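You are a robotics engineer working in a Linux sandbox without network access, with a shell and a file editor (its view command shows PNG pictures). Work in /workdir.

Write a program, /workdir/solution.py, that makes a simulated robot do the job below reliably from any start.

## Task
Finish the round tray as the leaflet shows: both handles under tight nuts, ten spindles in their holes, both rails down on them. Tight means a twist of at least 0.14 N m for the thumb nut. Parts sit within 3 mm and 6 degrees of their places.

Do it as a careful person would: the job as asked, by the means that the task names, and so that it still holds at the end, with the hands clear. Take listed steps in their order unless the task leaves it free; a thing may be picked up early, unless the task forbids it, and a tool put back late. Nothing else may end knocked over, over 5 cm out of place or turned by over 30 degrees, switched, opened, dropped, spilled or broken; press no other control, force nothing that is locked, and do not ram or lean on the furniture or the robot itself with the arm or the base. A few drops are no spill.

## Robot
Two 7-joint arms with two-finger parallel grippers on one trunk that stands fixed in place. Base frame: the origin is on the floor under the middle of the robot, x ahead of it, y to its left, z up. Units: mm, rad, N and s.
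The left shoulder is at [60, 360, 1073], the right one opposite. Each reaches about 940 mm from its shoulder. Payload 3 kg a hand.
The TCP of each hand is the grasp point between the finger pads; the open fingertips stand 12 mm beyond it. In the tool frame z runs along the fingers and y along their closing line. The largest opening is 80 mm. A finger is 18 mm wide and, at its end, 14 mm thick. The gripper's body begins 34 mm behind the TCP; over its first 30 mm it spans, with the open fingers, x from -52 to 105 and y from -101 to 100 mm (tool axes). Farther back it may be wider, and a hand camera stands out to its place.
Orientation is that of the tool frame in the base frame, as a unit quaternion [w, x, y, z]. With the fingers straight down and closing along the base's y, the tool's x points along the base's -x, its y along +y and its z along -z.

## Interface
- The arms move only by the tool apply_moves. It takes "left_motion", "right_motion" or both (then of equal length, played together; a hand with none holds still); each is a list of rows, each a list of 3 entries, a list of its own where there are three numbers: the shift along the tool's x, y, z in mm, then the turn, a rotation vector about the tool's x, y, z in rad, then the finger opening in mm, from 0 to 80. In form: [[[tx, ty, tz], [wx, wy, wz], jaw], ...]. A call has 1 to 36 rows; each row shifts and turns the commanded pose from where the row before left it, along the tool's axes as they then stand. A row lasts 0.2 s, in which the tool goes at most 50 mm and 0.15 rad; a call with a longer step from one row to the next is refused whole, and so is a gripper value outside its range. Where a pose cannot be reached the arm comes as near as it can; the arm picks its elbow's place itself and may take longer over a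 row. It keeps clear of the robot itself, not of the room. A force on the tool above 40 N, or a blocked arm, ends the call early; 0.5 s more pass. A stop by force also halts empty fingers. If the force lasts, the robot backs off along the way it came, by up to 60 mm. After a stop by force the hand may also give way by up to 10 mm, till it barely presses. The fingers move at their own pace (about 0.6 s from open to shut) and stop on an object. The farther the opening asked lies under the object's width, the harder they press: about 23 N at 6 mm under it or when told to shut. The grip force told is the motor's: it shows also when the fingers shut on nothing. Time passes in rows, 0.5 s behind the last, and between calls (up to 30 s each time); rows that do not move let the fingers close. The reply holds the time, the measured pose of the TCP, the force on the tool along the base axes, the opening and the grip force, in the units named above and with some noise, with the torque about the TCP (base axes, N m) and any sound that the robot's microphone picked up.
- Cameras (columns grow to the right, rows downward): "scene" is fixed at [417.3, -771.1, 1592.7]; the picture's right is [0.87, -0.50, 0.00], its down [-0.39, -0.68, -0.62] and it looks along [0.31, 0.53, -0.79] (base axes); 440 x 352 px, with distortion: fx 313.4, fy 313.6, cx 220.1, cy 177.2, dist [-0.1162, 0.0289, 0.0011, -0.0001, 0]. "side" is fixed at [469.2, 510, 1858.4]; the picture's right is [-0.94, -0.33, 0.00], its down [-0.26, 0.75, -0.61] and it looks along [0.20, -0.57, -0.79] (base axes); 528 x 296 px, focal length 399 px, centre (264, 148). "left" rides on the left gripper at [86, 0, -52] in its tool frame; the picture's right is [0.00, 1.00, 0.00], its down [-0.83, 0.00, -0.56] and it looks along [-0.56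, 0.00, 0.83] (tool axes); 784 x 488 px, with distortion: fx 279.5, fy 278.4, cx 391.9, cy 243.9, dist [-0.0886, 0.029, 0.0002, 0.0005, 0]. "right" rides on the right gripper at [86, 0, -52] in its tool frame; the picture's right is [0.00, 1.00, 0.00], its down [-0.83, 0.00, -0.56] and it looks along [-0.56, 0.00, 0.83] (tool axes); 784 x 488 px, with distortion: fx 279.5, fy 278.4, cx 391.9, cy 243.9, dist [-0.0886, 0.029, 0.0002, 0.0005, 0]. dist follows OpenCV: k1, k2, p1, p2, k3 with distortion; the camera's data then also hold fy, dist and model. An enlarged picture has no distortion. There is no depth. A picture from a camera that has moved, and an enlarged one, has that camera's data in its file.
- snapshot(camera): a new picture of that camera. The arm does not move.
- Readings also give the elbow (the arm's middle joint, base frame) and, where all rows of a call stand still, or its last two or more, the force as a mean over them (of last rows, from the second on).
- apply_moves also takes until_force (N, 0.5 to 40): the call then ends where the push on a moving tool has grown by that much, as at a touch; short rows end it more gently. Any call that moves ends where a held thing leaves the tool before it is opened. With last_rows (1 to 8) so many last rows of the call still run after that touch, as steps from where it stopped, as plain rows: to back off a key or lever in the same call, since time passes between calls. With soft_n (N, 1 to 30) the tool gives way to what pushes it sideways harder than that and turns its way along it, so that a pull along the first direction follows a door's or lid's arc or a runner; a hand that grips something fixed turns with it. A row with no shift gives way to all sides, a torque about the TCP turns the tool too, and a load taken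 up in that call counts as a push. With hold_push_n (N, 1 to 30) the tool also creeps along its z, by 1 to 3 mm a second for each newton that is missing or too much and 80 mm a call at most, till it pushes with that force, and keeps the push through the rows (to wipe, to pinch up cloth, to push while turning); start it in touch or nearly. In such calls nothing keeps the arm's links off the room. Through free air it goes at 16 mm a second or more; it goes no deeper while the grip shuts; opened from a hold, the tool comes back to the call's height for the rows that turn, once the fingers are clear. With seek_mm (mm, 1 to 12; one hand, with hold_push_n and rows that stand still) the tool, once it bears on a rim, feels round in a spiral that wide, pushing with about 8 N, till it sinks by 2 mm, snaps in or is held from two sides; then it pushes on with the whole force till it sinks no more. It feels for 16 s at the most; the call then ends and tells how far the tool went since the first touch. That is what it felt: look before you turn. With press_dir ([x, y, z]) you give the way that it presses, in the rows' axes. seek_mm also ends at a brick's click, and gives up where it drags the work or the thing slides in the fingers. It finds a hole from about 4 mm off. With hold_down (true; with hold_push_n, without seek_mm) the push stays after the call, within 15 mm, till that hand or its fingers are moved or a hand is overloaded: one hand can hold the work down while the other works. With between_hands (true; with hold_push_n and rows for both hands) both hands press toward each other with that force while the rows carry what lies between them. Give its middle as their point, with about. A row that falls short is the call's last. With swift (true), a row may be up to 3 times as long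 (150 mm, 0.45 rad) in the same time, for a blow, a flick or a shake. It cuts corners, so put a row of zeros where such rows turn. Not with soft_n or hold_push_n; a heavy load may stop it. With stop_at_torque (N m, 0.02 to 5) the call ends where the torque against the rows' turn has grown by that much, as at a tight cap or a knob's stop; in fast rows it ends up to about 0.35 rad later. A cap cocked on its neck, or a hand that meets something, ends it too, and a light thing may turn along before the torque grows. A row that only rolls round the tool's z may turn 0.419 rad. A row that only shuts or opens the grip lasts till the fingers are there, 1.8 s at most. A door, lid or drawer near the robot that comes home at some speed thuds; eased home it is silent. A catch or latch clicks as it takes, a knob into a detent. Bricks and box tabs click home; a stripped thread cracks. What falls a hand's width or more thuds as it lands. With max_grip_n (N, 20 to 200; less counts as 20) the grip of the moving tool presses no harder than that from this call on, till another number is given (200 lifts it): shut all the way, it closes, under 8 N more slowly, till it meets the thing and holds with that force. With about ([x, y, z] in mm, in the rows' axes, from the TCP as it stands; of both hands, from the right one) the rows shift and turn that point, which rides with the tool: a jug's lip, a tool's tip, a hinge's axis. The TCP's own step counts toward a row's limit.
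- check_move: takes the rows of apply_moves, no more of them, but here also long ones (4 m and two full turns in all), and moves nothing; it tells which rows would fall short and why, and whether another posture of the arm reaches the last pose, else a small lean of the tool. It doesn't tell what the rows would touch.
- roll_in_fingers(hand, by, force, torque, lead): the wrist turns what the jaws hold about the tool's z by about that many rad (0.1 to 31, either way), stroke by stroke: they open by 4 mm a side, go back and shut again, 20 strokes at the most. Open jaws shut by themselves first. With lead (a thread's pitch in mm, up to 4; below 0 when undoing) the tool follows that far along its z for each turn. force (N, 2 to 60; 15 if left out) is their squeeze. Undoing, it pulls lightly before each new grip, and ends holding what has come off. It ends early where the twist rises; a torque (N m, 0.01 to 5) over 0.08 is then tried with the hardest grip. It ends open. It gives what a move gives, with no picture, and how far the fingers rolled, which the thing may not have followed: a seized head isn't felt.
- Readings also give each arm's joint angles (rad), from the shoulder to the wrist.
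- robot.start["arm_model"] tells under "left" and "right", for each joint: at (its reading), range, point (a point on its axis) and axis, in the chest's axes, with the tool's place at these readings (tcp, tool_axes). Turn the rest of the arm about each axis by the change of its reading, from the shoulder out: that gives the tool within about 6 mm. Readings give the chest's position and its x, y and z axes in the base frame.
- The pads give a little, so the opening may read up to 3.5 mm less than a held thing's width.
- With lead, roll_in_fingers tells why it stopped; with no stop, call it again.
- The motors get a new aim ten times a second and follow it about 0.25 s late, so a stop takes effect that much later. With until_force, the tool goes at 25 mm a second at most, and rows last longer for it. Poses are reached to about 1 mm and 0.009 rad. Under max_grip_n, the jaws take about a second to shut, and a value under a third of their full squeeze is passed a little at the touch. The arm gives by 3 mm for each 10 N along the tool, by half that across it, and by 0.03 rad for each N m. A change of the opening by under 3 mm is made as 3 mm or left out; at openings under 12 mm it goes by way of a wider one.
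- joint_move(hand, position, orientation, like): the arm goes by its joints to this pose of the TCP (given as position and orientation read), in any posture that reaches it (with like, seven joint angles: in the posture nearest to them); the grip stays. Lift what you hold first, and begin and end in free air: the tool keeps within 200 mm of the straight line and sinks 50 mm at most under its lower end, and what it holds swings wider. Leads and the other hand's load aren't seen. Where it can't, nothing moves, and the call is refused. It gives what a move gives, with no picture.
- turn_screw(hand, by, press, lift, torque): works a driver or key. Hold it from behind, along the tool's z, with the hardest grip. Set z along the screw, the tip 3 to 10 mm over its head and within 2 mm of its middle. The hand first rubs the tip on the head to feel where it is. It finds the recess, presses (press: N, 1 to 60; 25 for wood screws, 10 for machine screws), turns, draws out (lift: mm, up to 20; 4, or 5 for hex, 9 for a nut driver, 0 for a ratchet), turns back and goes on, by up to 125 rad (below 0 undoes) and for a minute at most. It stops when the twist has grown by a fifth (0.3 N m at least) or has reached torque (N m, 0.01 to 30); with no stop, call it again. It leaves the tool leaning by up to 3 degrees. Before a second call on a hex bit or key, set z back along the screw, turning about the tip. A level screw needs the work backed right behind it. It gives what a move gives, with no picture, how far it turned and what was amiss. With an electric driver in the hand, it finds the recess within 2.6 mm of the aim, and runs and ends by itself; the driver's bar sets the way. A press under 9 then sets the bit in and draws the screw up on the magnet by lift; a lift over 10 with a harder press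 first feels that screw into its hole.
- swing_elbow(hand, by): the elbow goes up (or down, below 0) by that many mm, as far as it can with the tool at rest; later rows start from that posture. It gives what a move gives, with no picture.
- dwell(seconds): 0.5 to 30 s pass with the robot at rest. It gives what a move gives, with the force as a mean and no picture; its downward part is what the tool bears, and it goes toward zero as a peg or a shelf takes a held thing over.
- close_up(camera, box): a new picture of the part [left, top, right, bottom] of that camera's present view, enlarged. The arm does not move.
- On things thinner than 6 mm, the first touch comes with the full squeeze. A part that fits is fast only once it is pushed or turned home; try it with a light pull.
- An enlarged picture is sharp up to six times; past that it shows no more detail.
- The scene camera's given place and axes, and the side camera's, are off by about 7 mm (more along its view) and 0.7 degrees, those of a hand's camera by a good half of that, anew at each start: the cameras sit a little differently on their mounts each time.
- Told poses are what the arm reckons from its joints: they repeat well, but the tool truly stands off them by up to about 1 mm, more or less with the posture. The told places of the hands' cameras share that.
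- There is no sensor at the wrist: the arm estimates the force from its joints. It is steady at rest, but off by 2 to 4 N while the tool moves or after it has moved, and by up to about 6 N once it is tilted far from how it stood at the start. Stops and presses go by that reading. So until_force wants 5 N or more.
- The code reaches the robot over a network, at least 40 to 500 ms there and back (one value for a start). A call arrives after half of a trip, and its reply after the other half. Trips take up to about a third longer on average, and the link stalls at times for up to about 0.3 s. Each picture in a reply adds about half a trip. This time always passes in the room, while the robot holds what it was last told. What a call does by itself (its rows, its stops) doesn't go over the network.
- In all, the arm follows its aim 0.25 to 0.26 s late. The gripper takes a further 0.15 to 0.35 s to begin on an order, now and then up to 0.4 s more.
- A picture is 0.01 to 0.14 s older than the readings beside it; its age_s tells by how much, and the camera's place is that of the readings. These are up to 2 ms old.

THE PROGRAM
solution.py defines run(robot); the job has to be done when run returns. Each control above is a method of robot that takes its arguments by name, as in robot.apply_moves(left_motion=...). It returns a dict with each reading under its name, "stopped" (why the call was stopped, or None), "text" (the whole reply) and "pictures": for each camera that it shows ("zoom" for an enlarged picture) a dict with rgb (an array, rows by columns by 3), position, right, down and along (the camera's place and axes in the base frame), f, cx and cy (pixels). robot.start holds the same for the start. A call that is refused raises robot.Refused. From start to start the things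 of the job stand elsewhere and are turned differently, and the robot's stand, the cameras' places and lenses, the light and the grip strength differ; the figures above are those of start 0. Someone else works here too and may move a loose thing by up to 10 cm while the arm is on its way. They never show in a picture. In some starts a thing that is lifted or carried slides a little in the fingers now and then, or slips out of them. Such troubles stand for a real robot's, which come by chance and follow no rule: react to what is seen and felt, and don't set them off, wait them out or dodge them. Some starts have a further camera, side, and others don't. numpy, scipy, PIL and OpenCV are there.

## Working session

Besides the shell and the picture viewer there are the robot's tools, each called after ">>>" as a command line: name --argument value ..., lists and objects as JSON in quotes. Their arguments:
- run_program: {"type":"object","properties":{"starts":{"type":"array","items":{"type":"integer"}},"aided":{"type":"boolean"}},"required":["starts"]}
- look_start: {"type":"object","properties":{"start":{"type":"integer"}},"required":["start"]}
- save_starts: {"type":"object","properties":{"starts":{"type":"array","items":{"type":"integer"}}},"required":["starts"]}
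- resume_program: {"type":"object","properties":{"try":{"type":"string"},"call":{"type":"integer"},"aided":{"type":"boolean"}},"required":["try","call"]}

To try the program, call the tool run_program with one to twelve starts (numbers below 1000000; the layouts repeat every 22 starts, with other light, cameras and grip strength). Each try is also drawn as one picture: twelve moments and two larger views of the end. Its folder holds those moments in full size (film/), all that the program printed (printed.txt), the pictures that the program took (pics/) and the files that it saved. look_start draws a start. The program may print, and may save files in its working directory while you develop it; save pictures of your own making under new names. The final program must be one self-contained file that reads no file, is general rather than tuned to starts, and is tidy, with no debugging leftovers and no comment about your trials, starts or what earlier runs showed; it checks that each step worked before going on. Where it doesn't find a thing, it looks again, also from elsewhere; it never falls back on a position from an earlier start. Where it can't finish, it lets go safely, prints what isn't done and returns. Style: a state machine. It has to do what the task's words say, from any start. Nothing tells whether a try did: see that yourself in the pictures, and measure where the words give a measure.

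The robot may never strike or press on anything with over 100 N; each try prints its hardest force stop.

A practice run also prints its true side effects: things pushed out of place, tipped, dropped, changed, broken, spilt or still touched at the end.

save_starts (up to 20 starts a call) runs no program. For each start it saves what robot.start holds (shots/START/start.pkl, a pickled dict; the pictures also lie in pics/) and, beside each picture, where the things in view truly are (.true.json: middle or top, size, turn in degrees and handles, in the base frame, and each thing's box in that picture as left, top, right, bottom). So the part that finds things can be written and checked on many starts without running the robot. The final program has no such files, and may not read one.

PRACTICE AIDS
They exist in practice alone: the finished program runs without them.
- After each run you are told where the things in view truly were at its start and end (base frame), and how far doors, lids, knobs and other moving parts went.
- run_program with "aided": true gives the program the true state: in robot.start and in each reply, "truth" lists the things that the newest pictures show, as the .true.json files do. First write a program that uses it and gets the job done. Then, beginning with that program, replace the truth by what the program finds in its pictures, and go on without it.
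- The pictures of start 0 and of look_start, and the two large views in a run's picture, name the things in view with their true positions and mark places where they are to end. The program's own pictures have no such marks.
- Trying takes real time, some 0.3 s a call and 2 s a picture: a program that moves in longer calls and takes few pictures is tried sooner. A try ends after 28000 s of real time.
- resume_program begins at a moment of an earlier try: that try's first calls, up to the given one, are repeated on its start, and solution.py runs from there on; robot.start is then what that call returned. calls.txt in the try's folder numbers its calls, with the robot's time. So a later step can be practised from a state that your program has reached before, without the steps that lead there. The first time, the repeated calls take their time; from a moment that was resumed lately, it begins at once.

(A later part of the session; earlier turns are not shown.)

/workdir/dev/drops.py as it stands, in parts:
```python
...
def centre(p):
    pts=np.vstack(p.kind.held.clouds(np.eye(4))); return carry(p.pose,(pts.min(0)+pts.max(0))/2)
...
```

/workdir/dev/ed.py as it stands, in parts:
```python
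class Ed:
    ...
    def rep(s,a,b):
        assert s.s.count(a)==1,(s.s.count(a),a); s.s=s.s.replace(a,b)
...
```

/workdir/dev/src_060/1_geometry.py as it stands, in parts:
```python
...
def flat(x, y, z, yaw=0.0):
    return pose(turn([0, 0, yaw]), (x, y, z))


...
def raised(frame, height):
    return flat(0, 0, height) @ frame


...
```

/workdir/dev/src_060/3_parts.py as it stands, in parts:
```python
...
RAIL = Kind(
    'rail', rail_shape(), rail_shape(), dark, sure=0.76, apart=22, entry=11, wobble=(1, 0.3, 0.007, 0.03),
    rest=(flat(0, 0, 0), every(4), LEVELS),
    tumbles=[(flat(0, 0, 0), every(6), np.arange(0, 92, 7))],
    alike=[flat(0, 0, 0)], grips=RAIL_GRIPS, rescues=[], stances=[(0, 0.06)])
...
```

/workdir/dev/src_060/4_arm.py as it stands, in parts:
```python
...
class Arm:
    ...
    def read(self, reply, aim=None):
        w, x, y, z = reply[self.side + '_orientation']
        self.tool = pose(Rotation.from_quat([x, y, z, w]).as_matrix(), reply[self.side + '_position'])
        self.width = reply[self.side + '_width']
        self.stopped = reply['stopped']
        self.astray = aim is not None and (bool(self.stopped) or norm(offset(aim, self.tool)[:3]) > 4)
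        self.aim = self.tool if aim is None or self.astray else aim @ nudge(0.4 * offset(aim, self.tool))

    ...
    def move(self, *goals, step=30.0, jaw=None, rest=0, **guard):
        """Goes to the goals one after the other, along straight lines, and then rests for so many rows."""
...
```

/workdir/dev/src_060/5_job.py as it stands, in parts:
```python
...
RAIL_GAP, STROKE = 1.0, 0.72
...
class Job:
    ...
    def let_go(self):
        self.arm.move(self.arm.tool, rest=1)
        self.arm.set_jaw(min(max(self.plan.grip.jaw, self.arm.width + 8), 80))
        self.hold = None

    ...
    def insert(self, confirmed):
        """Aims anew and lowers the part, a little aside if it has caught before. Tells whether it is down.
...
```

```bash
cd /workdir; cat dev/src/4_arm.py
```

```text
# ---------------------------------------------------------------- the arm

class Arm:
    """One arm. It keeps track of the commanded pose and turns goals into rows."""

    def __init__(self, robot, side):
        self.robot, self.side, self.jaw, self.mount = robot, side, 80.0, np.zeros(6)
        self.mirror = np.diag([1, 1 if side == 'right' else -1, 1, 1])
        self.read(robot.start)

    def mirrored(self, tool):
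        """The arms are mirror images. This turns a pose of this arm into that of the right one, and back."""
        return self.mirror @ tool @ self.mirror

    def way(self, start, end, step):
        return [self.mirrored(tool) for tool in between(self.mirrored(start), self.mirrored(end), step)]

    def read(self, reply, aim=None):
        w, x, y, z = reply[self.side + '_orientation']
        self.tool = pose(Rotation.from_quat([x, y, z, w]).as_matrix(), reply[self.side + '_position'])
        self.width = reply[self.side + '_width']
        self.stopped = reply['stopped']
        self.astray = aim is not None and (bool(self.stopped) or norm(offset(aim, self.tool)[:3]) > 4)
        self.aim = self.tool if aim is None or self.astray else aim @ nudge(0.4 * offset(aim, self.tool))

    def play(self, steps, jaws, **guard):
        """Plays steps (shift and turn) with their openings, one a row. Tells whether the arm got to the end."""
        for first in range(0, len(steps), 36):
            rows, aim = [], self.aim
            for step, jaw in zip(steps[first:first + 36], jaws[first:]):
                rows.append([step[:3].tolist(), step[3:].tolist(), float(jaw)])
                aim = aim @ nudge(step)
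            self.jaw = rows[-1][2]
            self.read(self.robot.apply_moves(**{self.side + '_motion': rows}, **guard), aim)
            if self.astray:
                return False
        return True

    def move(self, *goals, step=30.0, jaw=None, rest=0, **guard):
        """Goes to the goals one after the other, along straight lines, and then rests for so many rows."""
        steps, aim = [], self.aim
        for goal in goals:
            for waypoint in self.way(aim, goal, step):
                exact = offset(aim, waypoint)
                steps.append(np.concatenate([exact[:3].round(1), exact[3:].round(3)]))
                aim = aim @ nudge(steps[-1])
        steps += [np.zeros(6)] * rest
        return self.play(steps, [self.jaw if jaw is None else jaw] * len(steps), **guard)

    def set_jaw(self, jaw, **guard):
        return self.move(jaw=jaw, rest=2, **guard)


# ---------------------------------------------------------------- choosing how to hold

FINGERTIPS, FINGERS = 13.0, slice(6)


@cache
def hand_boxes(jaw):
    """The hand in the tool's axes, as the low and the high corners of boxes."""
    half = jaw / 2
    finger = [((-9.5, half, -11), (9.5, half + 14.5, FINGERTIPS)), ((-11, half + 5, -18), (11, half + 22, -11)),
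              ((-12, half + 5, -34), (12, half + 26, -18))]
    other = [((x0, -y1, z0), (x1, -y0, z1)) for (x0, y0, z0), (x1, y1, z1) in finger]
    body, back = ((-20, -105, -112), (20, 105, -34)), ((-52, -18, -100), (-20, 18, -45))
    camera, wrist = ((20, -15, -100), (105, 15, -49)), ((-48, -90, -260), (48, 90, -105))
    return np.array([*finger, *other, body, back, camera, wrist], float)


def lowest(tool, jaw, boxes=slice(None)):
    """The height of the hand's lowest point."""
    return tool[2, 3] + (hand_boxes(jaw)[boxes] * tool[2, :3]).min(1).sum(1).min()


def stretch(tool):
    """How far the arm is stretched, from the shoulder to the wrist."""
    way = tool[:3, 3] - 207 * tool[:3, 2] - SHOULDER
    along = way @ tool[:3, 2]
    return np.hypot(along, norm(way - along * tool[:3, 2]) - 88)


def strain(tool):
    """How awkward a pose is for the right arm: endless where it is out of reach."""
    length = stretch(tool)
    if length > 706 or tool[2, 2] > -np.cos(1.0):
        return np.inf
    yaw, lean = yaw_and_lean(tool)
    roll = yaw - bearing(tool[:3, 3])
    if not -1.9 < roll < 3.55:
        return np.inf
    return 4 * norm(lean) + 3 * min(tool[2, 0], 0) ** 2 + 0.05 * abs(roll - 1.5) + 0.06 * max(length - 694, 0)


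def crowding(tool, jaw, obstacles, target):
    """How close the hand comes to the obstacles on its way down, and how much they hide the target."""
    boxes = hand_boxes(jaw)
    points = carry(inv(tool), np.vstack([obstacles[obstacles[:, 2] > tool[2, 3] - 70 + rise] - rise * UP
                                         for rise in (0, 15, 30, 50)]))[:, None]
    gap = norm(np.maximum(np.maximum(boxes[:, 0] - points, points - boxes[:, 1]), 0), axis=2).min(initial=50)
    if gap < 1.5:
        return np.inf
    sight = carry(raised(tool, 20), CAMERA[:3, 3]) - target
    along = (obstacles - target) @ sight / norm(sight)
    beside = norm(np.cross(obstacles - target, sight / norm(sight)), axis=1)[along > 12].min(initial=50)
    return 0.025 * max(11 - gap, 0) ** 2 + 0.1 * max(12 - beside, 0)


@dataclass(eq=False)
class Plan:
    cost: float = np.inf
    grip: Grip = None
    start: np.ndarray = None    # the part's pose, as the grip counts it
    seat: Seat = None           # the seat that it goes to, if any
    goal: np.ndarray = None     # its turn in that seat, or else the pose in which it is set down


class Planner:
    """Chooses how to take a part and where to bring it. It shuns the poses in which the tool has missed."""

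    def __init__(self, arm, part, obstacles, table, misses, push):
        self.arm, self.part, self.kind, self.floor = arm, part, part.kind, part.kind.bottom(part.pose)
        self.obstacles, self.table, self.misses, self.push = obstacles, table, misses, push

    def round_about(self, point, floor):
        """The obstacles near a point, without the floor right under it."""
        distances = norm(self.obstacles - point, axis=1)
        return self.obstacles[(distances < 220) & ((self.obstacles[:, 2] > floor + 3) | (distances > 55))]

    def best(self, poses, grip, near, floor, push=0.0, bound=np.inf):
        """The cost and the index of that pose of the part which suits a grip best."""
        options = [(strain(self.arm.mirrored(flat(push, 0, 0) @ tool)), index, tool)
                   for index, tool in enumerate(where @ grip.tool for where in poses)
                   if lowest(tool, grip.jaw, FINGERS) > floor + 1.5 and lowest(tool, grip.jaw) > self.table + 1.5]
        best = bound, None
        for cost, index, tool in sorted(options):
            if cost < best[0]:
                misses = sum(norm((tool - miss)[:3] * (1, 1, 1, 0.03)) < 0.7 for miss in self.misses)
                cost += crowding(tool, grip.jaw, near, carry(tool, (0, 0, 10))) + (4 * misses if misses < 3 else np.inf)
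                best = (cost, index) if cost < best[0] else best
        return best

    def taking(self, grip):
        starts = [self.part.pose @ alike for alike in self.kind.alike]
        cost, index = self.best(starts, grip, self.round_about(self.part.at, self.floor), self.floor, self.push)
        return Plan() if index is None else Plan(cost + grip.dislike, grip, starts[index])

    def holding(self):
        """The best plan that only takes hold."""
        return min(map(self.taking, self.kind.grips), key=lambda plan: plan.cost)

    def seating(self, grips, tray, seats):
        """The best plan that ends in one of the seats."""
        best = Plan()
        for grip in grips:
            lean = np.pi - tilt(grip.tool)
            plan = self.taking(grip) if lean < 1 and 4 * lean + grip.dislike < best.cost else Plan()
            for seat in seats if plan.cost < best.cost else ():
                goals = [tray @ seat.place @ alike for alike in self.kind.alike]
                near = self.round_about(goals[0][:3, 3], -np.inf)
                cost, index = self.best(goals, grip, near, self.table, bound=best.cost - plan.cost)
                if index is not None:
                    best = Plan(plan.cost + cost, grip, plan.start, seat, self.kind.alike[index])
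        return best

    def staging(self, spots):
        """The best plan that sets the part down on one of the spots, the earlier the better, upright if it can."""
        best = Plan()
        plans = sorted(map(self.taking, self.kind.grips + self.kind.rescues), key=lambda plan: plan.cost)
        for rank, spot in enumerate(spots):
            near = self.round_about(spot, spot[2])
            standing = near[near[:, 2] > spot[2] + 3, :2]
            for plan in plans:
                for dislike, stance in self.stances(plan.grip) if plan.cost < best.cost else ():
                    spare = best.cost - plan.cost - dislike - rank
                    goals = [flat(*spot, yaw) @ stance for yaw in every(30) if spare > 0]
                    goals = [goal for goal in goals if self.suits(goal, standing)]
                    cost, index = self.best(goals, plan.grip, near, spot[2], bound=spare)
                    if index is not None:
                        best = Plan(plan.cost + dislike + rank + cost, plan.grip, plan.start, None, goals[index])
        return best

    def stances(self, grip):
        """The poses, over the origin, in which the part can be let go, each after how much that is disliked."""
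        for lean, (angle, slack) in product(np.arange(-12, 13) * 0.08, self.kind.stances):
            where = tool_at((0, 0, 0), 0, (lean, 0)) @ inv(grip.tool)
            if abs(tilt(where) - angle) < slack:
                foot = np.array([*self.kind.middle(where)[:2], self.kind.bottom(where)])
                yield 10 * angle + 6 * abs(tilt(where) - angle), flat(*-foot) @ where

    def suits(self, goal, standing):
        """Whether the part has room in this pose. If it lies, its top must face the robot, or it can't be raised."""
        return ((abs(goal[2, 2]) > 0.7 or goal[0, 2] < -0.9)
                and norm(standing[:, None] - carry(goal, self.kind.within)[:, :2], axis=2).min(initial=50) > 24)
```

```bash
cd /workdir; sed -n 1,135p dev/src/5_job.py; echo ......; sed -n 205,256p dev/src/5_job.py
```

```text
# ---------------------------------------------------------------- the job

class State(Enum):
    PARK_LEFT = auto()
    FIND_TRAY = auto()
    CALIBRATE = auto()
    CHOOSE = auto()
    SEARCH = auto()
    SLIDE_TRAY = auto()
    CHANGE_ARMS = auto()
    PICK = auto()
    SLIDE_HOLDER = auto()
    LIFT = auto()
    SET_DOWN = auto()
    PLACE = auto()
    CHECK = auto()
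    RUN_DOWN = auto()
    TIGHTEN = auto()
    INSPECT = auto()
    LEAVE = auto()


PARKED, WAITING = tool_at(SHOULDER + (340, -60, -20), 0), tool_at(SHOULDER + (640, -120, -50), 0)
LOOKOUTS = [(620, -300), (560, 0), (560, -600), (420, -300)]
STATIONS = [(-70, 280), (-20, -300), (0, 0), (0, 150), (0, -150), (-60, -500), (-140, 400)]
SPOTS = [(0, 0, 0), (50, 0, 0), (0, 50, 0), (0, -50, 0), (-50, 0, 0), (-100, 0, 0)]
DETOURS = [(-110, -65, 0), (0, -65, 0)]
MOST_TRIES, MOST_STEPS = 10, 600
RAIL_GAP, STROKE = 1.0, 0.72
FALL = PITCH * STROKE / np.pi


class Job:
    """Each state is a method that does one step, checks it, and returns the next state."""

    def __init__(self, robot):
        self.robot, self.arm, self.idle = robot, Arm(robot, 'right'), Arm(robot, 'left')
        self.tray = self.home = None
        self.seats, self.loose = leaflet(), []
        self.rows = self.seats[6:12], self.seats[12:]
        self.holder = self.board = np.zeros((0, 3))
        self.seat = self.part = self.plan = self.hold = None
        self.leads, self.misses, self.searches = [], [], 0
        self.tray_slid, self.holder_slid = np.zeros(3), np.zeros(3)
        self.shift = self.anchor = None
        self.slides = self.detour = self.inspections = 0

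    def run(self):
        state, steps = State.PARK_LEFT, 0
        try:
            while state is not State.LEAVE and steps < MOST_STEPS:
                state, steps = getattr(self, state.name.lower())(), steps + 1
        except self.robot.Refused as refusal:
            print(f'The robot refused a call: {refusal}')
        self.leave()

    # ---- what is known

    @property
    def table(self):
        return self.tray[2, 3] - TRAY_HEIGHT

    def seated(self, but=None):
        return [Part(seat.kind, self.tray @ seat.place) for seat in self.seats if seat.filled and seat is not but]

    def loose_of(self, kind):
        return [part for part in self.loose if part.kind is kind]

    def racked(self):
        """The spindles that stand in their holder."""
        return [part for part in self.loose_of(SPINDLE)
                if abs(part.pose[2, 2]) > 0.99 and abs(part.at[2] - self.table - HOLDER - 17) < 4]

    def on_tray(self, part):
        return norm((part.pose - self.tray)[:2, 3]) < TRAY_RADIUS and part.at[2] > self.tray[2, 3] - 8

    def missing(self, kind):
        return sum(seat.kind is kind and not seat.filled for seat in self.seats) - len(self.loose_of(kind))

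    def tray_shape(self, rows, edge=()):
        """The tray with all that is seated on it. Its outline is that of the rows' holes and spindles, and the edge."""
        marks = [seat for row in rows for seat in row[:-1]]
        return Shape([(carry(seat.place, cloud), tone if seat in marks else None)
                      for seat in self.seats if seat.filled for cloud, tone in seat.kind.shape.solids],
                     [(HOLE + (*seat.place[:2, 3], 0), DARK) for seat in marks] + list(edge))

    def others(self, where):
        """The solids of the parts round the one at this pose."""
        return [cloud for part in self.loose + self.seated() if 8 < norm(part.at - where[:3, 3]) < 260
                for cloud in part.kind.shape.clouds(part.pose)]

    def hiders(self, where):
        """What may hide a part at this pose."""
        board = carry(self.tray, np.vstack([ring(TRAY_RADIUS, z, 64) for z in (0, -12)]))
        return self.others(where) + ([board] if norm((where - self.tray)[:2, 3]) > TRAY_RADIUS else [])

    def obstacles(self, but):
        """Points on the tops of the tray and the boards, and on all parts but one."""
        clouds = [carry(self.tray, ring(radius, 0, int(radius * 1.2))) for radius in np.arange(5, TRAY_RADIUS + 1, 5)]
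        clouds += [self.holder, self.board]
        for part in self.loose + self.seated():
            clouds += part.kind.held.clouds(part.pose) if norm(part.at - but.at) > 8 else []
        points = np.vstack(clouds)
        return points[np.unique((points / 2.5).round(), axis=0, return_index=True)[1]]

    # ---- looking

    def look(self):
        arm = self.arm
        return View(self.robot.snapshot(camera=arm.side)['pictures'][arm.side], arm.mount, arm.width)

    def look_closer(self, view, point, half):
        """An enlarged picture of so many mm round a point, from where the view was taken."""
        size = np.array(view.rgb.shape[1::-1])
        reach = np.clip(half * view.focal[0] / view.depth(point), 42, size[1] / 2 - 1) * size / size[1]
        middle = np.clip(view.project(point), reach, size - reach)
        box = [int(edge) for edge in (*(middle - reach), *(middle + reach))]
        return View(self.robot.close_up(camera=self.arm.side, box=box)['pictures']['zoom'], view.mount, self.arm.width)

    def look_round(self, point, half=None):
        """Four views from over a point, or from as near to it as the arm reaches; enlarged, if half is given."""
        arm = self.arm
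        way = (carry(arm.mirror, point) - SHOULDER)[:2]
        spot = [*(SHOULDER[:2] + way * np.clip(norm(way), 480, 770) / norm(way)), self.tray[2, 3] + 190]
        yaws = bearing(spot) + np.pi / 2 * np.arange(-1, 3)
        views = []
        for yaw in yaws if yaw_and_lean(arm.mirrored(arm.aim))[0] < yaws.mean() else yaws[::-1]:
            self.travel(arm.mirrored(tool_at(spot, yaw)), jaw=80 if self.hold is None else None)
            view = self.look()
            views.append(view if half is None else self.look_closer(view, point, half))
        return views

    def in_hand(self, view):
        return [] if self.hold is None else self.part.kind.held.clouds(view.tool @ self.hold)

......
            best = (fits, fits, other) if fits > best[0] else best
        return best[1:]

    def follow_part(self, views, part, doubt=0.2):
        """Fits a part where it was last seen. Tells whether it is still there."""
        share, found = self.refit(views, part.kind, part.pose)
        if share > part.kind.sure - doubt:
            part.pose = found
        return share > part.kind.sure - doubt

    def follow_hold(self, views):
        """Fits the held part, which may have slid or pivoted between the fingers."""
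        tool, kind = views[0].tool, self.part.kind
        guess, hiders = tool @ self.hold, self.others(tool @ self.hold)
        about = flat(*tool[:3, 3], yaw_and_lean(tool)[0])
        forth, down, roll, pitch = kind.wobble
        starts = [(0, 0, tilt, (forth, 0.6, down, roll, pitch, 0.008), 2.5) for tilt in (0, 0.13, -0.13, 0.26, -0.26)]
        starts += [(ahead, drop, 0, (3, 1, 3, 2 * roll, 0.12, 0.04), 4.0)
                   for ahead in (0, 5, -5) for drop in (0, 3, 6, 10, 14, 18, -5)]
        best, share = guess, 0.0
        for ahead, drop, tilt, spread, reach in starts:
            start = about @ nudge([ahead, 0, -drop, 0, tilt, 0]) @ inv(about) @ guess
            found, other = fit(views, kind.held, start, spread, reach, hiders, about)
            if other > share + 0.05:
                best, share = found, other
            if share > kind.sure + 0.14:
                break
        if share > kind.sure - 0.15:
            self.hold = inv(tool) @ best
        return share > kind.sure - 0.15

    def look_at_hold(self):
        views = [self.look()]
        if self.part.kind in (NUT, SPINDLE):
            views.append(self.look_closer(views[0], carry(views[0].tool, (0, 0, 12)), 30))
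        return views

    def sits(self, views, seat):
        """Whether the views show a part in the seat."""
        goal = self.tray @ seat.place
        share, found = self.refit(views, seat.kind, goal, (1, 1, 2, 0.04, 0.04, 0.01))
        miss = offset(goal, found)
        return bool(share > seat.kind.sure - 0.15 and norm(miss[:3]) < 2.4 and norm(miss[3:5]) < 0.09)

    def review(self, views):
        """Notes which spindles and rails are in their seats. A rail over an empty seat has to come off again."""
        for row in self.rows:
            for seat in row[:-1]:
                seat.filled = seat.done = self.sits(views, seat)
            row[-1].filled = row[-1].done = all(seat.filled for seat in row) and self.sits(views, row[-1])
        self.loose = [part for part in self.loose if all(norm(part.at - other.at) > 8 for other in self.seated())]
```

```bash
cd /workdir; sed -n 328,400p dev/src/5_job.py; echo ......; sed -n 600,826p dev/src/5_job.py
```

```text
    # ---- moving

    def cruising(self, tool, top):
        """The pose, raised till the hand and what it holds pass over the height top."""
        held = [] if self.hold is None else self.part.kind.held.clouds(tool @ self.hold)
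        bottom = min([lowest(tool, self.arm.jaw)] + [cloud[:, 2].min() for cloud in held])
        return raised(tool, max(top + 18 - bottom, 0))

    def travel(self, goal, jaw=None):
        """Goes up, and then over the goal. A part is carried no higher than its way needs."""
        top = self.tray[2, 3] + 76
        if self.hold is not None:
            way = np.linspace(self.arm.aim[:2, 3], goal[:2, 3], 20)
            points = self.obstacles(self.part)
            top = points[norm(points[:, None, :2] - way, axis=2).min(1) < 135, 2].max(initial=top - 76 + STUD_HEIGHT)
        over = self.cruising(self.arm.aim, top)
        if over[2, 3] > self.arm.aim[2, 3] + 3 and not self.arm.move(over, step=18):
            return False
        path = [self.cruising(tool, top) for tool in self.arm.way(over, self.cruising(goal, top), 30)]
        return self.arm.move(*path, jaw=jaw, rest=3)

    def lower(self, goal, step=5.0, rest=2):
        return self.arm.move(goal, step=step, rest=rest, until_force=10)

    def holding(self):
        return abs(self.arm.width - self.plan.grip.width) < 3.0

    def take_hold(self):
        """Looks twice on the way down to the chosen part, and shuts the fingers on it. Tells whether they hold it."""
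        part, grip, arm = self.part, self.plan.grip, self.arm
        if (self.travel(part.pose @ grip.tool, jaw=grip.jaw) and self.follow_part([self.look()], part)
                and self.lower(backed(part.pose @ grip.tool, 30)) and self.follow_part([self.look()], part)
                and self.lower(backed(part.pose @ grip.tool, 20), rest=0)
                and self.lower(part.pose @ grip.tool, step=4)):
            arm.set_jaw(0)
            if self.holding():
                self.hold = nudge(offset(arm.tool, part.pose @ grip.tool) * (1, 0, 1, 0, 1, 0)) @ inv(grip.tool)
                return True
            arm.set_jaw(grip.jaw)
        self.misses.append(part.pose @ grip.tool)
        return False

    def let_go(self):
        self.arm.move(self.arm.tool, rest=1)
        self.arm.set_jaw(min(max(self.plan.grip.jaw, self.arm.width + 8), 80))
        self.hold = None

    def put_back(self):
        """Sets the held part down where it was taken."""
        goal = self.part.pose @ inv(self.hold)
        self.travel(goal)
        self.arm.move(goal, step=3, until_force=7)
        self.let_go()

    def lose(self, where):
        """Gives up the chosen part and has it looked for again. A rail may also have upset its spindles."""
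        if self.hold is not None:
            self.let_go()
        self.loose = [part for part in self.loose if part is not self.part]
        if self.part.kind is RAIL and norm((where - self.tray[:3, 3])[:2]) > 50:
            self.leads.append(self.tray[:3, 3])
        self.leads.append(where)
        return State.SEARCH

    def draw(self, slack):
        """Draws what is held along the table, and backs off to take the load off it. Returns the way gone."""
        start = self.arm.tool[:3, 3]
        self.arm.move(flat(*self.shift) @ self.arm.aim, step=3, rest=2, until_force=22)
        self.arm.move(flat(*-slack * self.shift / norm(self.shift)) @ self.arm.tool, rest=1)
        return (self.arm.tool[:3, 3] - start) * (1, 1, 0)

    def planner(self, part, arm=None):
        push = 0.0 if self.shift is None else max(self.shift[0], 0)
......
        self.arm, self.idle = self.idle, self.arm
        if fetched:
            return State.SEARCH
        views = self.look_round(self.part.at)
        remount_by_pads(views, (3, 3, 3, 0.002, 0.002, 0.005))
        self.arm.mount = views[0].mount
        return State.PICK

    def pick(self):
        if self.seat.kind is NUT:
            self.seat.place[2, 3], self.seat.bias = NUT_SET_ON, None
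        if not self.take_hold():
            return self.lose(self.part.at)
        return State.LIFT if self.shift is None else State.SLIDE_HOLDER

    def slide_holder(self):
        """Draws the holder by the spindle in hand, which is then lifted out of it."""
        way = self.draw(3.5)
        self.holder, self.holder_slid, self.anchor = self.holder + way, self.holder_slid + way, self.anchor + way
        for part in self.racked():
            part.pose = flat(*way) @ part.pose
        if len(self.racked()) > 1:
            self.leads.append(self.anchor + (35, 0, 0))
        return State.LIFT

    def lift(self):
        """Lifts the part, after drawing it out from under the tray's rim if it lies there."""
        self.loose.remove(self.part)
        points = np.vstack(self.part.kind.held.clouds(self.part.pose)) - self.tray[:3, 3]
        covered = TRAY_RADIUS + 8 - norm(points[points[:, 2] < -15, :2], axis=1).min(initial=np.inf)
        if covered > 0:
            outward = points.mean(0) * (1, 1, 0)
            self.arm.move(flat(*covered * outward / norm(outward) + 2 * UP) @ self.arm.aim, step=3, until_force=10)
        if not (self.arm.move(raised(self.arm.aim, 15), step=3) and self.holding()):
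            return self.lose(self.part.at)
        return State.SET_DOWN if self.plan.seat is None else State.PLACE

    def set_down(self):
        """Sets the held part down on a free spot, from where it is taken anew."""
        goal, cleared = self.plan.goal @ inv(self.hold), self.on_tray(self.part)
        if not (self.travel(goal) and self.holding()):
            return self.lose(self.arm.tool[:3, 3])
        if self.lower(raised(goal, 5)):
            self.arm.move(raised(goal, -3), step=0.5, until_force=5)
        self.let_go()
        self.arm.move(backed(self.arm.aim, 25), step=5)
        self.leads += [self.plan.goal[:3, 3]] + ([self.tray[:3, 3]] if cleared and self.part.kind is RAIL else [])
        self.detour = self.searches = 0
        return State.CHOOSE

    def seat_pose(self, height=0.0):
        """Where the tool is when the held part stands so high over its seat."""
        return raised(self.tray @ self.seat.place @ self.plan.goal @ inv(self.hold), height)

    def place(self):
        """Brings the held part over its seat, sets it in and lets go."""
        for attempt in range(4):
            if not (self.travel(self.seat_pose()) and self.holding()):
                break
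            views = self.look_at_hold()
            self.follow_hold(views)
            if not self.follow_tray(views[:1], 4.0):
                if not self.refind_tray():
                    return State.LEAVE
            elif self.insert(confirmed=attempt > 0):
                self.let_go()
                return State.CHECK
            if not self.holding():
                break
        if self.holding():
            self.put_back()
        return self.lose(self.arm.tool[:3, 3])

    def insert(self, confirmed):
        """Aims anew and lowers the part, a little aside if it has caught before. Tells whether it is down.

        It must be felt to bear on its seat, as a spindle that falls the last millimetre may bounce out. Only a rail is
        let go just over its seat: pressed, it can make the spindles spring away."""
        arm, kind = self.arm, self.seat.kind
        for aside in ((0, 0), (0, 0), (1.2, 0), (-1.2, 0), (0, 1), (0, -1), (2.4, 0), (-2.4, 0)):
            if not (self.lower(self.seat_pose(kind.entry + 12), rest=3) and self.holding()):
                return False
            views = self.look_at_hold()
            # From low down little may show of the tray; then a second look from above has to do.
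            if not (self.follow_hold(views) and (self.follow_tray(views[:1], 2.0) or confirmed)):
                return False
            if kind is SPINDLE:
                self.follow_hole(views[0])
            beside = flat(*carry(flat(0, 0, 0, yaw_and_lean(arm.aim)[0]), (*aside, 0)))
            free = (self.lower(beside @ self.seat_pose(kind.entry + 3), step=4)
                    and arm.move(beside @ self.seat_pose(2), step=1.2, until_force=5 if kind is RAIL else 7))
            if free and kind is RAIL:
                arm.move(beside @ self.seat_pose(RAIL_GAP), step=0.6, rest=1, until_force=5)
            elif free:
                arm.move(raised(arm.aim, -7), step=0.4, until_force=5)
            touching = bool(arm.stopped) or kind is RAIL
            if not (self.holding() and self.follow_hold(self.look_at_hold())):
                return False
            left = (arm.tool - self.seat_pose())[2, 3]
            if left < 2.2 and touching:
                return True
            arm.move(raised(arm.tool, kind.entry + 3 - left), step=2)
            if kind is NUT and abs(left - kind.entry) < 3:
                # How high it has caught tells better than its size how far it is from the camera.
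                sight = self.hold[:3, 3] - CAMERA[:3, 3]
                self.hold = flat(*sight * (left - kind.entry) / sight[2]) @ self.hold
        return False

    def check(self):
        seat = self.seat
        self.arm.move(raised(self.arm.aim, 20), step=5)
        self.arm.move(raised(self.arm.aim, 25), step=15, rest=3)
        seat.filled = True
        views = [self.look()]
        if not (self.follow_tray(views) and self.sits(views, seat)):
            seat.filled = self.refind_tray() and self.sits(self.look_round(self.tray[:3, 3]), seat)
        if not seat.filled:
            return self.lose(self.tray[:3, 3])
        if seat in self.rows[1] and not self.rows[0][-1].done:
            # A spindle that could only be raised in a hole of the later row goes on from there.
            seat.filled = False
            self.loose.append(Part(SPINDLE, self.tray @ seat.place))
        seat.done, seat.tries, self.searches, self.detour = seat.filled and seat.kind is not NUT, 0, 0, 0
        return State.CHOOSE

    def over_nut(self, height, roll):
        return tool_at(carry(self.tray, (*self.seat.place[:2, 3], height)), heading(self.tray) + roll)

    def measure_nut(self):
        """Looks at the nut from over it, and notes how high it stands. Tells whether it was seen."""
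        seat, arm = self.seat, self.arm
        over = self.over_nut(62, STROKE)
        if norm((arm.tool - over)[:2, 3]) > 10:
            self.travel(over, jaw=NUT_JAW)
        elif arm.tool[2, 3] < over[2, 3] - 20:
            arm.move(raised(arm.aim, 22), step=8)
        if not arm.move(over, step=10, jaw=NUT_JAW, rest=3, until_force=10):
            return False
        views = [self.look()]
        if not self.follow_tray(views):
            return False
        views.append(self.look_closer(views[0], carry(self.tray @ seat.place, (0, 0, 10)), 25))
        share, found = self.refit(views, NUT, self.tray @ seat.place, (0.3, 0.3, 4, 0, 0, 0))
        if share < NUT.sure - 0.13:
            return False
        height = found[2, 3] - self.tray[2, 3]
        seat.bias = height - NUT_SET_ON if seat.bias is None else seat.bias
        seat.place[2, 3] = height - seat.bias
        return True

    def straddle_nut(self):
        """Sets the open fingers round the nut, at the start of a stroke. Tells whether the tray is as expected."""
        goal = self.over_nut(max(self.seat.place[2, 3] + 17, 21), STROKE)
        return self.arm.move(goal, step=5, jaw=27, rest=2, until_force=10) and self.follow_tray([self.look()])

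    def run_down(self):
        """Spins the nut till it is nearly home, in strokes short enough to miss the handle's bow."""
        seat = self.seat
        seat.tries += 1
        if not self.measure_nut():
            if not self.refind_tray():
                return State.LEAVE
            seat.filled = self.sits(self.look_round(self.tray[:3, 3]), seat)
            return State.CHOOSE
        strokes = int((seat.place[2, 3] - NUT_DOWN - 0.45) / FALL)
        if strokes < 3:
            return State.TIGHTEN
        roll = np.array([0, 0, 0, 0, 0, STROKE / 2])
        stroke, jaws = [0 * roll, *[roll] * 4, 0 * roll, *[-roll] * 4], [0] * 5 + [27] * 5
        for count in map(len, np.array_split(range(strokes), -(-strokes // 3))):
            if not (self.straddle_nut() and self.arm.play(stroke * count, jaws * count)):
                break
            seat.place[2, 3] -= count * FALL
        return State.CHOOSE

    def tighten(self):
        """Turns the nut home till its twist is felt, and then on with a firm grip."""
        seat, arm = self.seat, self.arm
        for _ in range(7):
            if not self.straddle_nut():
                return State.CHOOSE
            arm.read(self.robot.roll_in_fingers(hand='right', by=2 * STROKE, lead=PITCH, torque=NUT_TWIST))
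            arm.jaw, seat.place[2, 3] = NUT_JAW, max(seat.place[2, 3] - FALL, NUT_DOWN)
            if 'torque' in (arm.stopped or ''):
                break
        wrung = self.wring() and self.wring()
        seat.done = wrung and self.measure_nut() and bool(seat.place[2, 3] < NUT_DOWN + 0.8)
        return State.CHOOSE

    def wring(self):
        """Turns the nut in short steps till the fingers slide over it or the tray begins to turn along."""
        arm = self.arm
        held = self.straddle_nut() and arm.set_jaw(0, max_grip_n=30) and abs(arm.width - NUT_WIDTH) < 2
        before = heading(self.tray)
        for _ in range(4 if held else 0):
            if not (arm.play([np.array([0, 0, 0, 0, 0, 0.22])], [0]) and self.follow_tray([self.look()], 4.0)
                    and abs(heading(self.tray) - before) < 0.04):
                break
        arm.set_jaw(NUT_JAW, max_grip_n=200)
        return bool(held)

    def inspect(self):
        """Looks at the finished tray from all sides, and takes up again whatever is not in its seat."""
        self.inspections += 1
        views = self.look_round(self.tray[:3, 3])
        if not self.follow_tray(views) and self.refind_tray():
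            views = self.look_round(self.tray[:3, 3])
        self.review(views)
        if all(seat.done for seat in self.seats) or self.inspections > 2:
            for seat in self.seats[:6]:
                seat.done = self.sits(views, seat)
            return State.LEAVE
        self.leads.append(self.tray[:3, 3])
        return State.CHOOSE

    def leave(self):
        """Sets down what is still held, takes the hand clear and tells what is left to do."""
        if self.hold is not None:
            self.put_back()
        if self.tray is not None:
            self.travel(self.arm.mirrored(PARKED))
        undone = [seat.name for seat in self.seats if not seat.done]
        print('Not done: ' + ', '.join(undone) + '.' if undone else 'The tray is finished.')


def run(robot):
    Job(robot).run()
```

```bash
cd /workdir; cat /tmp/x18.py; echo; cat /tmp/r18.py; echo; python3 /tmp/r18.py 062 | head -80; cat /tmp/rl2.py; cat /tmp/rl3.py
```

```text
def HOOK(job, state):
    if state is State.PARK_LEFT: return state
    arm = job.arm; rng = np.random.default_rng(int(arm.tool[0, 3] * 10) + int(time.time()) % 1000); REC = []
    for spot, yaw in (((612, -292, 880), 1.75), ((822, -295, 880), 1.4)):
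        for n in range(8):
            goal = tool_at(np.array(spot) + rng.uniform(-10, 10, 3), yaw + rng.uniform(-.1, .1))
            arm.move(raised(goal, 13), step=20); arm.move(raised(goal, 1), step=1.2); arm.move(goal, step=0.6, rest=1)
            gain = (1.0, 0.6)[n % 2]; M = []
            for _ in range(6):
                miss = (goal - arm.tool)[:3, 3]; M.append(offset(goal, arm.tool) * (0, 0, 0, 1, 1, 1) + np.r_[miss, 0, 0, 0])
                if norm(miss[:2]) < 0.2 and abs(miss[2]) < 0.3: break
                arm.move(flat(*gain * miss) @ arm.aim, rest=1)
            REC.append((spot, gain, M)); pickle.dump(REC, open('rec.pkl', 'wb'))
    return None

import glob,pickle,sys,numpy as np
for f in sorted(glob.glob(f'/workdir/runs/{sys.argv[1]}*/rec.pkl')):
    for spot,gain,M in pickle.load(open(f,'rb')):
        print(spot[0],gain,' | '.join('%.1f %.1f %.1f'%tuple(m[:3]) for m in M),' deg',np.degrees(M[-1][3:]).round(1))

612 1.0 0.0 0.4 0.1 | 0.0 0.4 0.0 | -0.3 -1.1 -0.1 | 0.1 0.3 -0.1 | 0.1 0.3 0.0 | 0.1 0.3 -0.1  deg [ 0.1 -0.1 -0.1]
612 0.6 0.3 -0.2 0.1 | 0.3 -0.2 0.1 | 0.3 -0.2 -0.0 | -1.0 -0.1 -0.1 | -0.4 0.3 -0.1 | -0.4 0.2 -0.0  deg [-0.1  0.1  0.1]
612 1.0 0.1 0.1 -0.2  deg [-0.   0.2  0.1]
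612 0.6 -0.4 0.1 0.3 | -0.4 0.1 0.3 | 1.0 -0.2 0.4 | -0.7 0.1 -0.4 | -0.7 -0.0 -0.4 | 1.1 -0.4 -0.0  deg [-0.1  0.1  0. ]
612 1.0 0.1 0.3 -0.0 | 0.1 0.2 -0.0 | 0.5 -0.7 -0.0 | -0.1 0.3 -0.1 | -0.1 0.2 -0.1 | -0.1 0.3 -0.1  deg [ 0.1 -0.2  0.1]
612 0.6 0.2 0.4 0.0 | 0.2 0.4 0.0 | -0.6 -0.2 0.2 | -0.6 -0.1 0.1 | 0.8 -0.7 -0.1 | 0.3 0.3 0.3  deg [-0.1  0.2  0.1]
612 1.0 -0.5 -0.1 -0.3 | 0.2 -0.1 -0.2 | 0.3 -0.1 -0.2 | 0.4 -0.2 0.7 | -0.4 -0.3 0.1 | -0.4 -0.2 0.1  deg [ 0.3 -0.3  0.1]
612 0.6 -0.2 0.1 -0.8 | -0.4 0.1 0.3 | 0.9 0.5 0.2 | -0.3 -0.1 0.0 | -0.3 -0.0 0.0 | -0.3 -0.0 0.0  deg [-0.2 -0.1 -0. ]
822 1.0 -0.1 -0.6 -0.3 | -0.4 0.6 -0.5 | 0.1 -0.4 0.6 | 0.6 0.2 0.5 | 0.4 0.1 -0.6 | -0.4 -0.4 0.5  deg [-0.1  0.1  0.1]
822 0.6 -0.6 0.5 -0.3 | -0.2 -0.8 -0.3 | 0.0 0.7 0.2 | 0.5 -0.3 0.1 | 0.5 -0.2 0.2 | -0.1 0.4 0.3  deg [ 0.3 -0.  -0.1]
822 1.0 -0.3 -0.5 -0.2 | -0.2 -0.5 -0.1 | 0.7 0.2 -0.2 | -0.5 0.8 0.5 | 0.2 -0.4 0.5 | -0.1 -0.3 -0.7  deg [-0.2  0.2  0.1]
822 0.6 0.4 0.5 -0.4 | -0.5 -0.1 0.0 | 0.0 0.4 0.5 | -0.1 0.2 0.5 | 0.3 -0.8 -0.9 | 0.0 0.1 0.7  deg [-0.1  0.2 -0.1]
822 1.0 0.2 0.1 0.2  deg [ 0.2 -0.   0. ]
822 0.6 -0.1 -0.4 0.0 | -0.1 -0.3 -0.1 | -0.1 -0.3 -0.1 | -0.1 -0.3 -0.1 | 0.4 1.1 -0.3 | 0.0 -0.3 -0.1  deg [-0.   0.4  0. ]
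822 1.0 0.0 0.1 -0.6 | 0.1 0.1 0.5 | 0.1 0.1 0.4 | -1.0 -0.5 -0.5 | 0.6 0.2 -0.4 | -0.2 -0.5 0.6  deg [-0.  -0.2 -0.2]
822 0.6 0.2 -0.2 -0.0 | 0.2 -0.1 0.1 | 0.2 -0.1 -0.0 | 0.2 -0.1 -0.0 | 0.2 -0.1 -0.0 | -0.5 0.9 0.1  deg [0.3 0.3 0.1]
612 1.0 -0.2 0.0 0.7 | 0.7 -0.5 -0.3 | 0.2 0.9 -0.5 | -0.2 -0.1 0.7 | -0.1 0.0 -0.4 | -0.1 0.0 -0.3  deg [-0.2 -0.   0.1]
612 0.6 0.1 0.2 -0.0 | 0.0 0.2 -0.1 | 0.1 0.1 -0.0  deg [-0.2 -0.  -0.3]
612 1.0 -0.7 -0.0 -0.2 | 0.2 -0.2 -0.3 | 0.2 -0.2 0.9 | 0.1 -0.2 -0.4 | 0.4 0.8 -0.3 | -0.1 -0.7 0.9  deg [ 0.  -0.2  0. ]
612 0.6 -0.5 0.2 -0.1 | 0.5 -0.1 -0.2 | -0.0 0.0 -0.2  deg [-0.1 -0.2 -0.1]
612 1.0 -0.4 -0.1 0.2 | -0.4 -0.1 0.2 | 0.9 0.6 -0.0 | -0.7 -0.2 0.3 | 0.8 0.6 -0.0 | -0.0 -0.4 0.2  deg [-0.1  0.1  0.1]
612 0.6 0.8 -0.3 0.4 | -0.4 0.0 -0.4 | -0.4 -0.1 -0.5 | -0.4 -0.1 -0.4 | 0.2 -0.2 0.2 | 0.2 -0.2 0.2  deg [-0.1  0.1  0. ]
612 1.0 -0.4 0.4 0.2 | 0.8 -0.1 0.1 | -0.3 0.3 0.3 | -0.6 -0.5 -0.7 | -0.3 0.3 0.2 | 0.5 -0.4 0.1  deg [ 0.  -0.2  0.1]
612 0.6 -0.3 -0.4 -0.3 | -0.3 -0.4 -0.4 | 0.2 0.8 0.6 | 0.0 -0.3 -0.5 | -0.1 -0.4 0.5 | 0.0 0.6 0.7  deg [-0.1  0.2  0.1]
822 1.0 -0.1 -0.1 0.4 | -0.2 -0.2 -0.6 | -0.2 -0.3 0.3 | 0.9 0.1 0.3 | -0.1 0.4 -0.8 | -0.4 -0.5 0.4  deg [-0.  -0.2  0.3]
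822 0.6 0.2 0.2 0.1 | 0.2 0.2 0.2 | 0.2 0.2 0.2 | 0.2 0.2 0.2 | 0.2 0.2 0.2 | 0.2 0.2 0.2  deg [0.2 0.2 0.1]
822 1.0 0.1 -0.3 -0.1 | 0.0 -0.3 -0.2 | 0.0 -0.3 -0.2 | 0.1 1.1 -0.0 | -0.1 -0.2 -0.1  deg [-0.3  0.   0.2]
822 0.6 0.4 -0.1 0.5 | 0.4 -0.1 0.6 | -0.8 0.3 -0.4 | 0.2 0.1 -0.6 | 0.3 0.1 -0.5 | 0.4 0.1 0.6  deg [ 0.1  0.2 -0.1]
822 1.0 -0.1 -0.3 -0.0 | 0.1 0.9 0.1 | 0.1 -0.3 0.3 | -0.0 -0.2 0.3  deg [ 0.1 -0.2  0. ]
822 0.6 -0.3 -0.4 -0.4 | 0.1 0.1 -0.5 | 0.4 0.3 0.4 | -0.1 -0.8 0.6 | 0.1 0.3 -0.4 | 0.2 0.3 -0.3  deg [-0.1  0.4 -0.2]
822 1.0 -0.0 -0.3 -0.0 | -0.1 0.7 0.1 | -0.4 -0.3 0.1 | 0.9 -0.9 -0.1 | -0.4 1.0 -0.1 | 0.1 -0.5 -0.2  deg [-0.3 -0.1 -0.2]
822 0.6 0.2 0.5 0.1 | 0.0 -0.7 0.1 | 0.0 0.7 0.1 | -0.2 -0.4 0.2 | -0.2 -0.3 0.1 | 0.0 0.6 0.0  deg [-0.2 -0.1 -0.2]
s=open('/tmp/rl.py').read(); exec(s[:s.index('def calibrated')])
def calibrated(run):
    P=run_pics(run)
    class Rb: start=pickle.load(open('/workdir/shots/1/start.pkl','rb'))
    J=Job(Rb); cs=sorted(P); v=[pic(P,c,np.zeros(6),80) for c in cs[:9]]
    J.tray=J.seek_tray(v[:2],(750,-300),1053-np.arange(150,420,8)); views=v[2:]
    found=J.seek_tray(views[:4],J.tray[:3,3],J.tray[2,3]+np.arange(-24,25,4)); shape=J.tray_shape(J.rows,TRAY_EDGE)
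    for reach in (12,6,2):
        found,share=fit(views,shape,found,(6,6,6,0,0,0.04),reach,play=(4,4,4,0.01,0.01,0.01)); found=J.best_turn(views,found)
    for _ in range(3):
        remount_by_pads(views,(3,3,3,0,0,0)); found,share=fit(views,shape,found,(3,3,3,0,0,0.01),3,play=(0,0,0,0.01,0.01,0.01))
    J.mount,J.tray,J.home=views[0].mount,found,found
    return J,P
def work(run):
  try:
    J,P=calibrated(run); cs=[c for c in sorted(P) if 'zoom' not in P[c]]; T={c:tool_of(P,c) for c in cs}; out=[]
    for s in J.seats[2:6]: s.place[2,3]=NUT_DOWN
    for i,c in enumerate(cs[2:-1],2):
        z=[T[k][2,3] for k in cs[i-1:i+2]]
        if 805<z[1]<819 and 18<z[0]-z[1]<26 and 40<z[2]-z[1]<50:
            far=T[c][0,3]>740; seat=J.seats[11 if far else 17]
            for s in J.seats: s.filled=J.seats.index(s)<J.seats.index(seat)
            J.seat=seat; J.part=Part(RAIL,np.eye(4)); best=None
            v0,v1,v2=pic(P,cs[i-1],J.mount,20),pic(P,c,J.mount,20),pic(P,cs[i+1],J.mount,32)
            for g in RAIL_GRIPS:
                if tilt(g.tool)<np.pi-0.01: continue
                J.hold=inv(g.tool); tr=v1.tool@J.hold@inv(seat.place); tr=flat(*tr[:2,3],J.home[2,3],heading(tr))
                if abs(heading(tr)-heading(J.home))<0.4:
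                    sh=fit([v0],J.tray_shape(J.rows,TRAY_EDGE),tr,(4,4,1,0,0,.03),4,J.in_hand(v0))
                    s2=fit([v0],J.tray_shape(J.rows),sh[0],np.zeros(6),1,J.in_hand(v0))[1]+fit([v0],RAIL.held,v0.tool@J.hold,(1,1,1,.01,.03,.01),2.5)[1]
                    if best is None or sh[1]+s2>best[0]: best=sh[1]+s2,sh[0],J.hold
            if best is None: continue
            _,J.tray,J.hold=best
            ok=J.follow_hold([v0]) and J.follow_tray([v0],2.) and J.follow_hold([v1]); a=inv(J.tray@seat.place)@v1.tool@J.hold
            J.follow_tray([v1],2.); b=inv(J.tray@seat.place)@v1.tool@J.hold
            J.hold=None; seat.filled=True; J.follow_tray([v2]); sh,R=J.refit([v2],RAIL,J.tray@seat.place,(1,1,2,.04,.04,.01))
            nxt=sum(T[k][2,3]>935 for k in cs[i+2:i+12])
            if ok: out.append(dict(run=run,c=c,far=far,a=a,b=b,sh=sh,R=inv(J.tray@seat.place)@R,nxt=nxt,pic=P[c]))
    return out
  except Exception as e: print(run,repr(e)); return []
if __name__=='__main__':
    from multiprocessing import Pool
    runs=sorted(os.path.basename(d) for p in sys.argv[1:] for d in glob.glob(f'/workdir/runs/{p}_*'))
    with Pool(2) as p: R=sum(p.map(work,runs,1),[])
    pickle.dump(R,open('/tmp/rel.pkl','wb')); print(len(R))
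exec(open('/workdir/dev/off.py').read())
from scipy.stats import mannwhitneyu
R=pickle.load(open('/tmp/rel.pkl','rb')); H=np.array([(143*np.cos(a)-143,143*np.sin(a),0) for a in ROW])
bad=np.array([r['nxt']>=8 and (r['sh']<0.8 or abs(six(r['R'])[3:5]).max()>3) for r in R]); print(bad.sum(),len(R))
for key in 'a':
    D=np.array([carry(r[key],H)-H for r in R]); S=np.array([six(r[key]) for r in R])
    F=dict(lat=norm(D[:,:,:2],axis=2).max(1),mid=norm(S[:,:2],axis=1),x=S[:,0],ax=abs(S[:,0]),ay=abs(S[:,1]),yaw=abs(S[:,5]),zmin=D[:,:,2].min(1),zmax=D[:,:,2].max(1),z=S[:,2],roll=abs(S[:,3]),pitch=S[:,4])
    for k,v in F.items(): print(key,k,'good %.2f±%.2f bad %.2f p=%.3f'%(np.median(v[~bad]),v[~bad].std(),np.median(v[bad]),mannwhitneyu(v[bad],v[~bad]).pvalue),np.sort(v[bad]).round(1) if k in('lat','zmin') else '')
print([(r['run'][:3]+'/'+r['run'][9:],r['c'],round(r['sh'],2)) for r,b in zip(R,bad) if b])
for r,s,z in sorted(((r,s,z) for r,s,z,b in zip(R,S,F['zmin'],bad) if b),key=lambda t:t[2]): print(r['run'][9:],'far' if r['far'] else 'near',s,round(z,1))
for lo,hi in ((-2,.3),(.3,.6),(.6,.85),(.85,1.1),(1.1,3)):
    m=(F['zmin']>=lo)&(F['zmin']<hi); print('least gap',lo,hi,bad[m].sum(),'of',m.sum())
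for lo,hi in ((0,.3),(.3,.5),(.5,.7),(.7,3)):
    m=(F['mid']>=lo)&(F['mid']<hi); print('aside',lo,hi,bad[m].sum(),'of',m.sum())
```

```bash
cd /workdir/dev && python3 - <<'EOF'
exec(open('/workdir/dev/ed.py').read())
with Ed('src/5_job.py') as e:
    e.rep('''RAIL_GAP, STROKE = 1.0, 0.72''', '''RAIL_GAP, STROKE = 1.1, 0.72''')
    e.rep('''    def let_go(self):
        self.arm.move(self.arm.tool, rest=1)
''', '''    def let_go(self, hanging=False):
        """Opens the fingers, after easing off the part unless it hangs free."""
        if not hanging:
            self.arm.move(self.arm.tool, rest=1)
''')
    e.rep('''            elif self.insert(confirmed=attempt > 0):
                self.let_go()
''', '''            elif self.insert(confirmed=attempt > 0):
                self.let_go(hanging=self.seat.kind is RAIL and self.centre())
''')
    e.rep('''    def check(self):
''', '''    def centre(self):
        """Nudges the rail till it hangs squarely over its seat, since the arm stops up to a millimetre off its aim."""
        arm, goal = self.arm, raised(self.tray @ self.seat.place, RAIL_GAP)
        for slack in np.linspace(0.28, 0.55, 20):
            miss = (goal - arm.tool @ self.hold)[:3, 3]
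            if norm(miss[:2]) < slack and abs(miss[2]) < slack + 0.25:
                return True
            if not arm.move(flat(*0.6 * miss) @ arm.aim, rest=1, until_force=5):
                break
        return False

    def check(self):
''')
EOF
sed -n 1,113p src/1_geometry.py | grep -n -A8 "def between\|def raised\|def flat"; grep -n "RAIL\b" src/3_parts.py; grep -n -B1 -A12 "^RAIL_GRIPS\|^RAIL = " src/3_parts.py
```

```text
34:def flat(x, y, z, yaw=0.0):
35-    return pose(turn([0, 0, yaw]), (x, y, z))
36-
37-
38-def nudge(six):
39-    """The pose given by a shift and a rotation vector."""
40-    return pose(turn(six[3:]), six[:3])
41-
42-
--
53:def raised(frame, height):
54-    return flat(0, 0, height) @ frame
55-
56-
57-def swung(frame, vector, point):
58-    """The pose, turned by a rotation vector about a point."""
59-    return pose(turn(vector), point) @ flat(*-point) @ frame
60-
61-
--
90:def between(start, end, step):
91-    """The poses of the tool on the straight way from one to another, a row apart."""
92-    first, last = (np.hstack([frame[:3, 3], *yaw_and_lean(frame)]) for frame in (start, end))
93-    way = last - first
94-    count = int(np.ceil(max(norm(way[:3]) / step, (abs(way[3]) + norm(way[4:])) / 0.13, 1) - 1e-6))
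95-    return [tool_at(at[:3], at[3], at[4:]) for at in np.linspace(first, last, count + 1)[1:]]
96-
97-
98-def backed(tool, distance):
204:RAIL = Kind(
210:KINDS = (HANDLE, NUT, SPINDLE, RAIL)
252:        seats.append(Seat(f'{row} rail', RAIL, flat(*holes[2], 34, yaw)))
200-# A rail is best held between two holes, with its longer end in front of the camera.
201:RAIL_GRIPS = [grip for a, side in product(np.radians([-10, -20, 0, 10, 20]), (1, -1)) for grip in pinches(
202-    tool_at((HOLE_RING * (np.cos(a) - 1), side * HOLE_RING * np.sin(a), 15.5), side * (a + np.pi / 2)),
203-    SLIGHT, 20.2, 32, 5 * abs(a + 0.23))]
204:RAIL = Kind(
205-    'rail', rail_shape(), rail_shape(), dark, sure=0.76, apart=22, entry=11, wobble=(1, 0.3, 0.007, 0.03),
206-    rest=(flat(0, 0, 0), every(4), LEVELS),
207-    tumbles=[(flat(0, 0, 0), every(6), np.arange(0, 92, 7))],
208-    alike=[flat(0, 0, 0)], grips=RAIL_GRIPS, rescues=[], stances=[(0, 0.06)])
209-RAIL_SLIDES = [flat(-HOLE_RING, 0, 0, angle) @ flat(HOLE_RING, 0, 0) for angle in ROW if angle]
210-KINDS = (HANDLE, NUT, SPINDLE, RAIL)
211-
212-NUT_SET_ON, NUT_DOWN, PITCH, NUT_TWIST = 10.0, 4.0, 1.0, 0.145
213-
214-
215-@dataclass(eq=False)
216-class Part:
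```

```bash
cd /workdir; ls runs | tail -16; d=$(ls -d runs/061_* | head -1); head -5 $d/calls.txt; wc -l $d/calls.txt; cat /tmp/ev.py; cat dev/build.py
```

```text
058_start47
059_start80
060_start100
060_start91
060_start92
060_start93
060_start94
060_start95
060_start96
060_start97
060_start98
060_start99
061_start101
061_start102
062_start29
062_start31
1 3.2 s apply_moves
2 5.8 s apply_moves
3 5.8 s snapshot
4 8.6 s apply_moves
5 8.7 s snapshot
854 runs/061_start101/calls.txt
# events from a final run's pictures: stretches of high all-round views after the parts were first found
s=open('/tmp/rl.py').read(); exec(s[:s.index('def calibrated')])
for run in sorted((os.path.basename(d) for p in sys.argv[1:] for d in glob.glob(f'/workdir/runs/{p}_*')),key=lambda r:int(r[9:])):
    P=run_pics(run); cs=[c for c in sorted(P) if 'zoom' not in P[c] and c>45]; T={c:tool_of(P,c) for c in cs}; runs=[]; prev=None
    for c in cs:
        if T[c][2,3]>935:
            if prev is not None and T[prev][2,3]>935 and runs: runs[-1][1]+=1
            else: runs.append([c,1,T[prev][:3,3].round().astype(int).tolist() if prev else None])
        prev=c
    print(run[9:],' '.join(f'{c}x{n}@{p}'.replace(' ','') for c,n,p in runs))
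"""python3 dev/build.py final | dev [run_folder call] [extra.py]"""
import sys,glob,pickle
src=''.join(open(f).read() for f in sorted(glob.glob('/workdir/dev/src/*.py')))
if sys.argv[1]=='dev':
    src+=open('/workdir/dev/debug.py').read(); a=sys.argv[2:]
    if a and not a[0].endswith('.py'):
        st=pickle.load(open(f'/workdir/runs/{a[0]}/states.pkl','rb'))[int(a[1])]; src+='RESUME = %r\n'%pickle.dumps(st); a=a[2:]; print('resume in',st[0])
    if a: src+=open(a[0]).read()
open('/workdir/solution.py','w').write(src); compile(src,'solution.py','exec')
```

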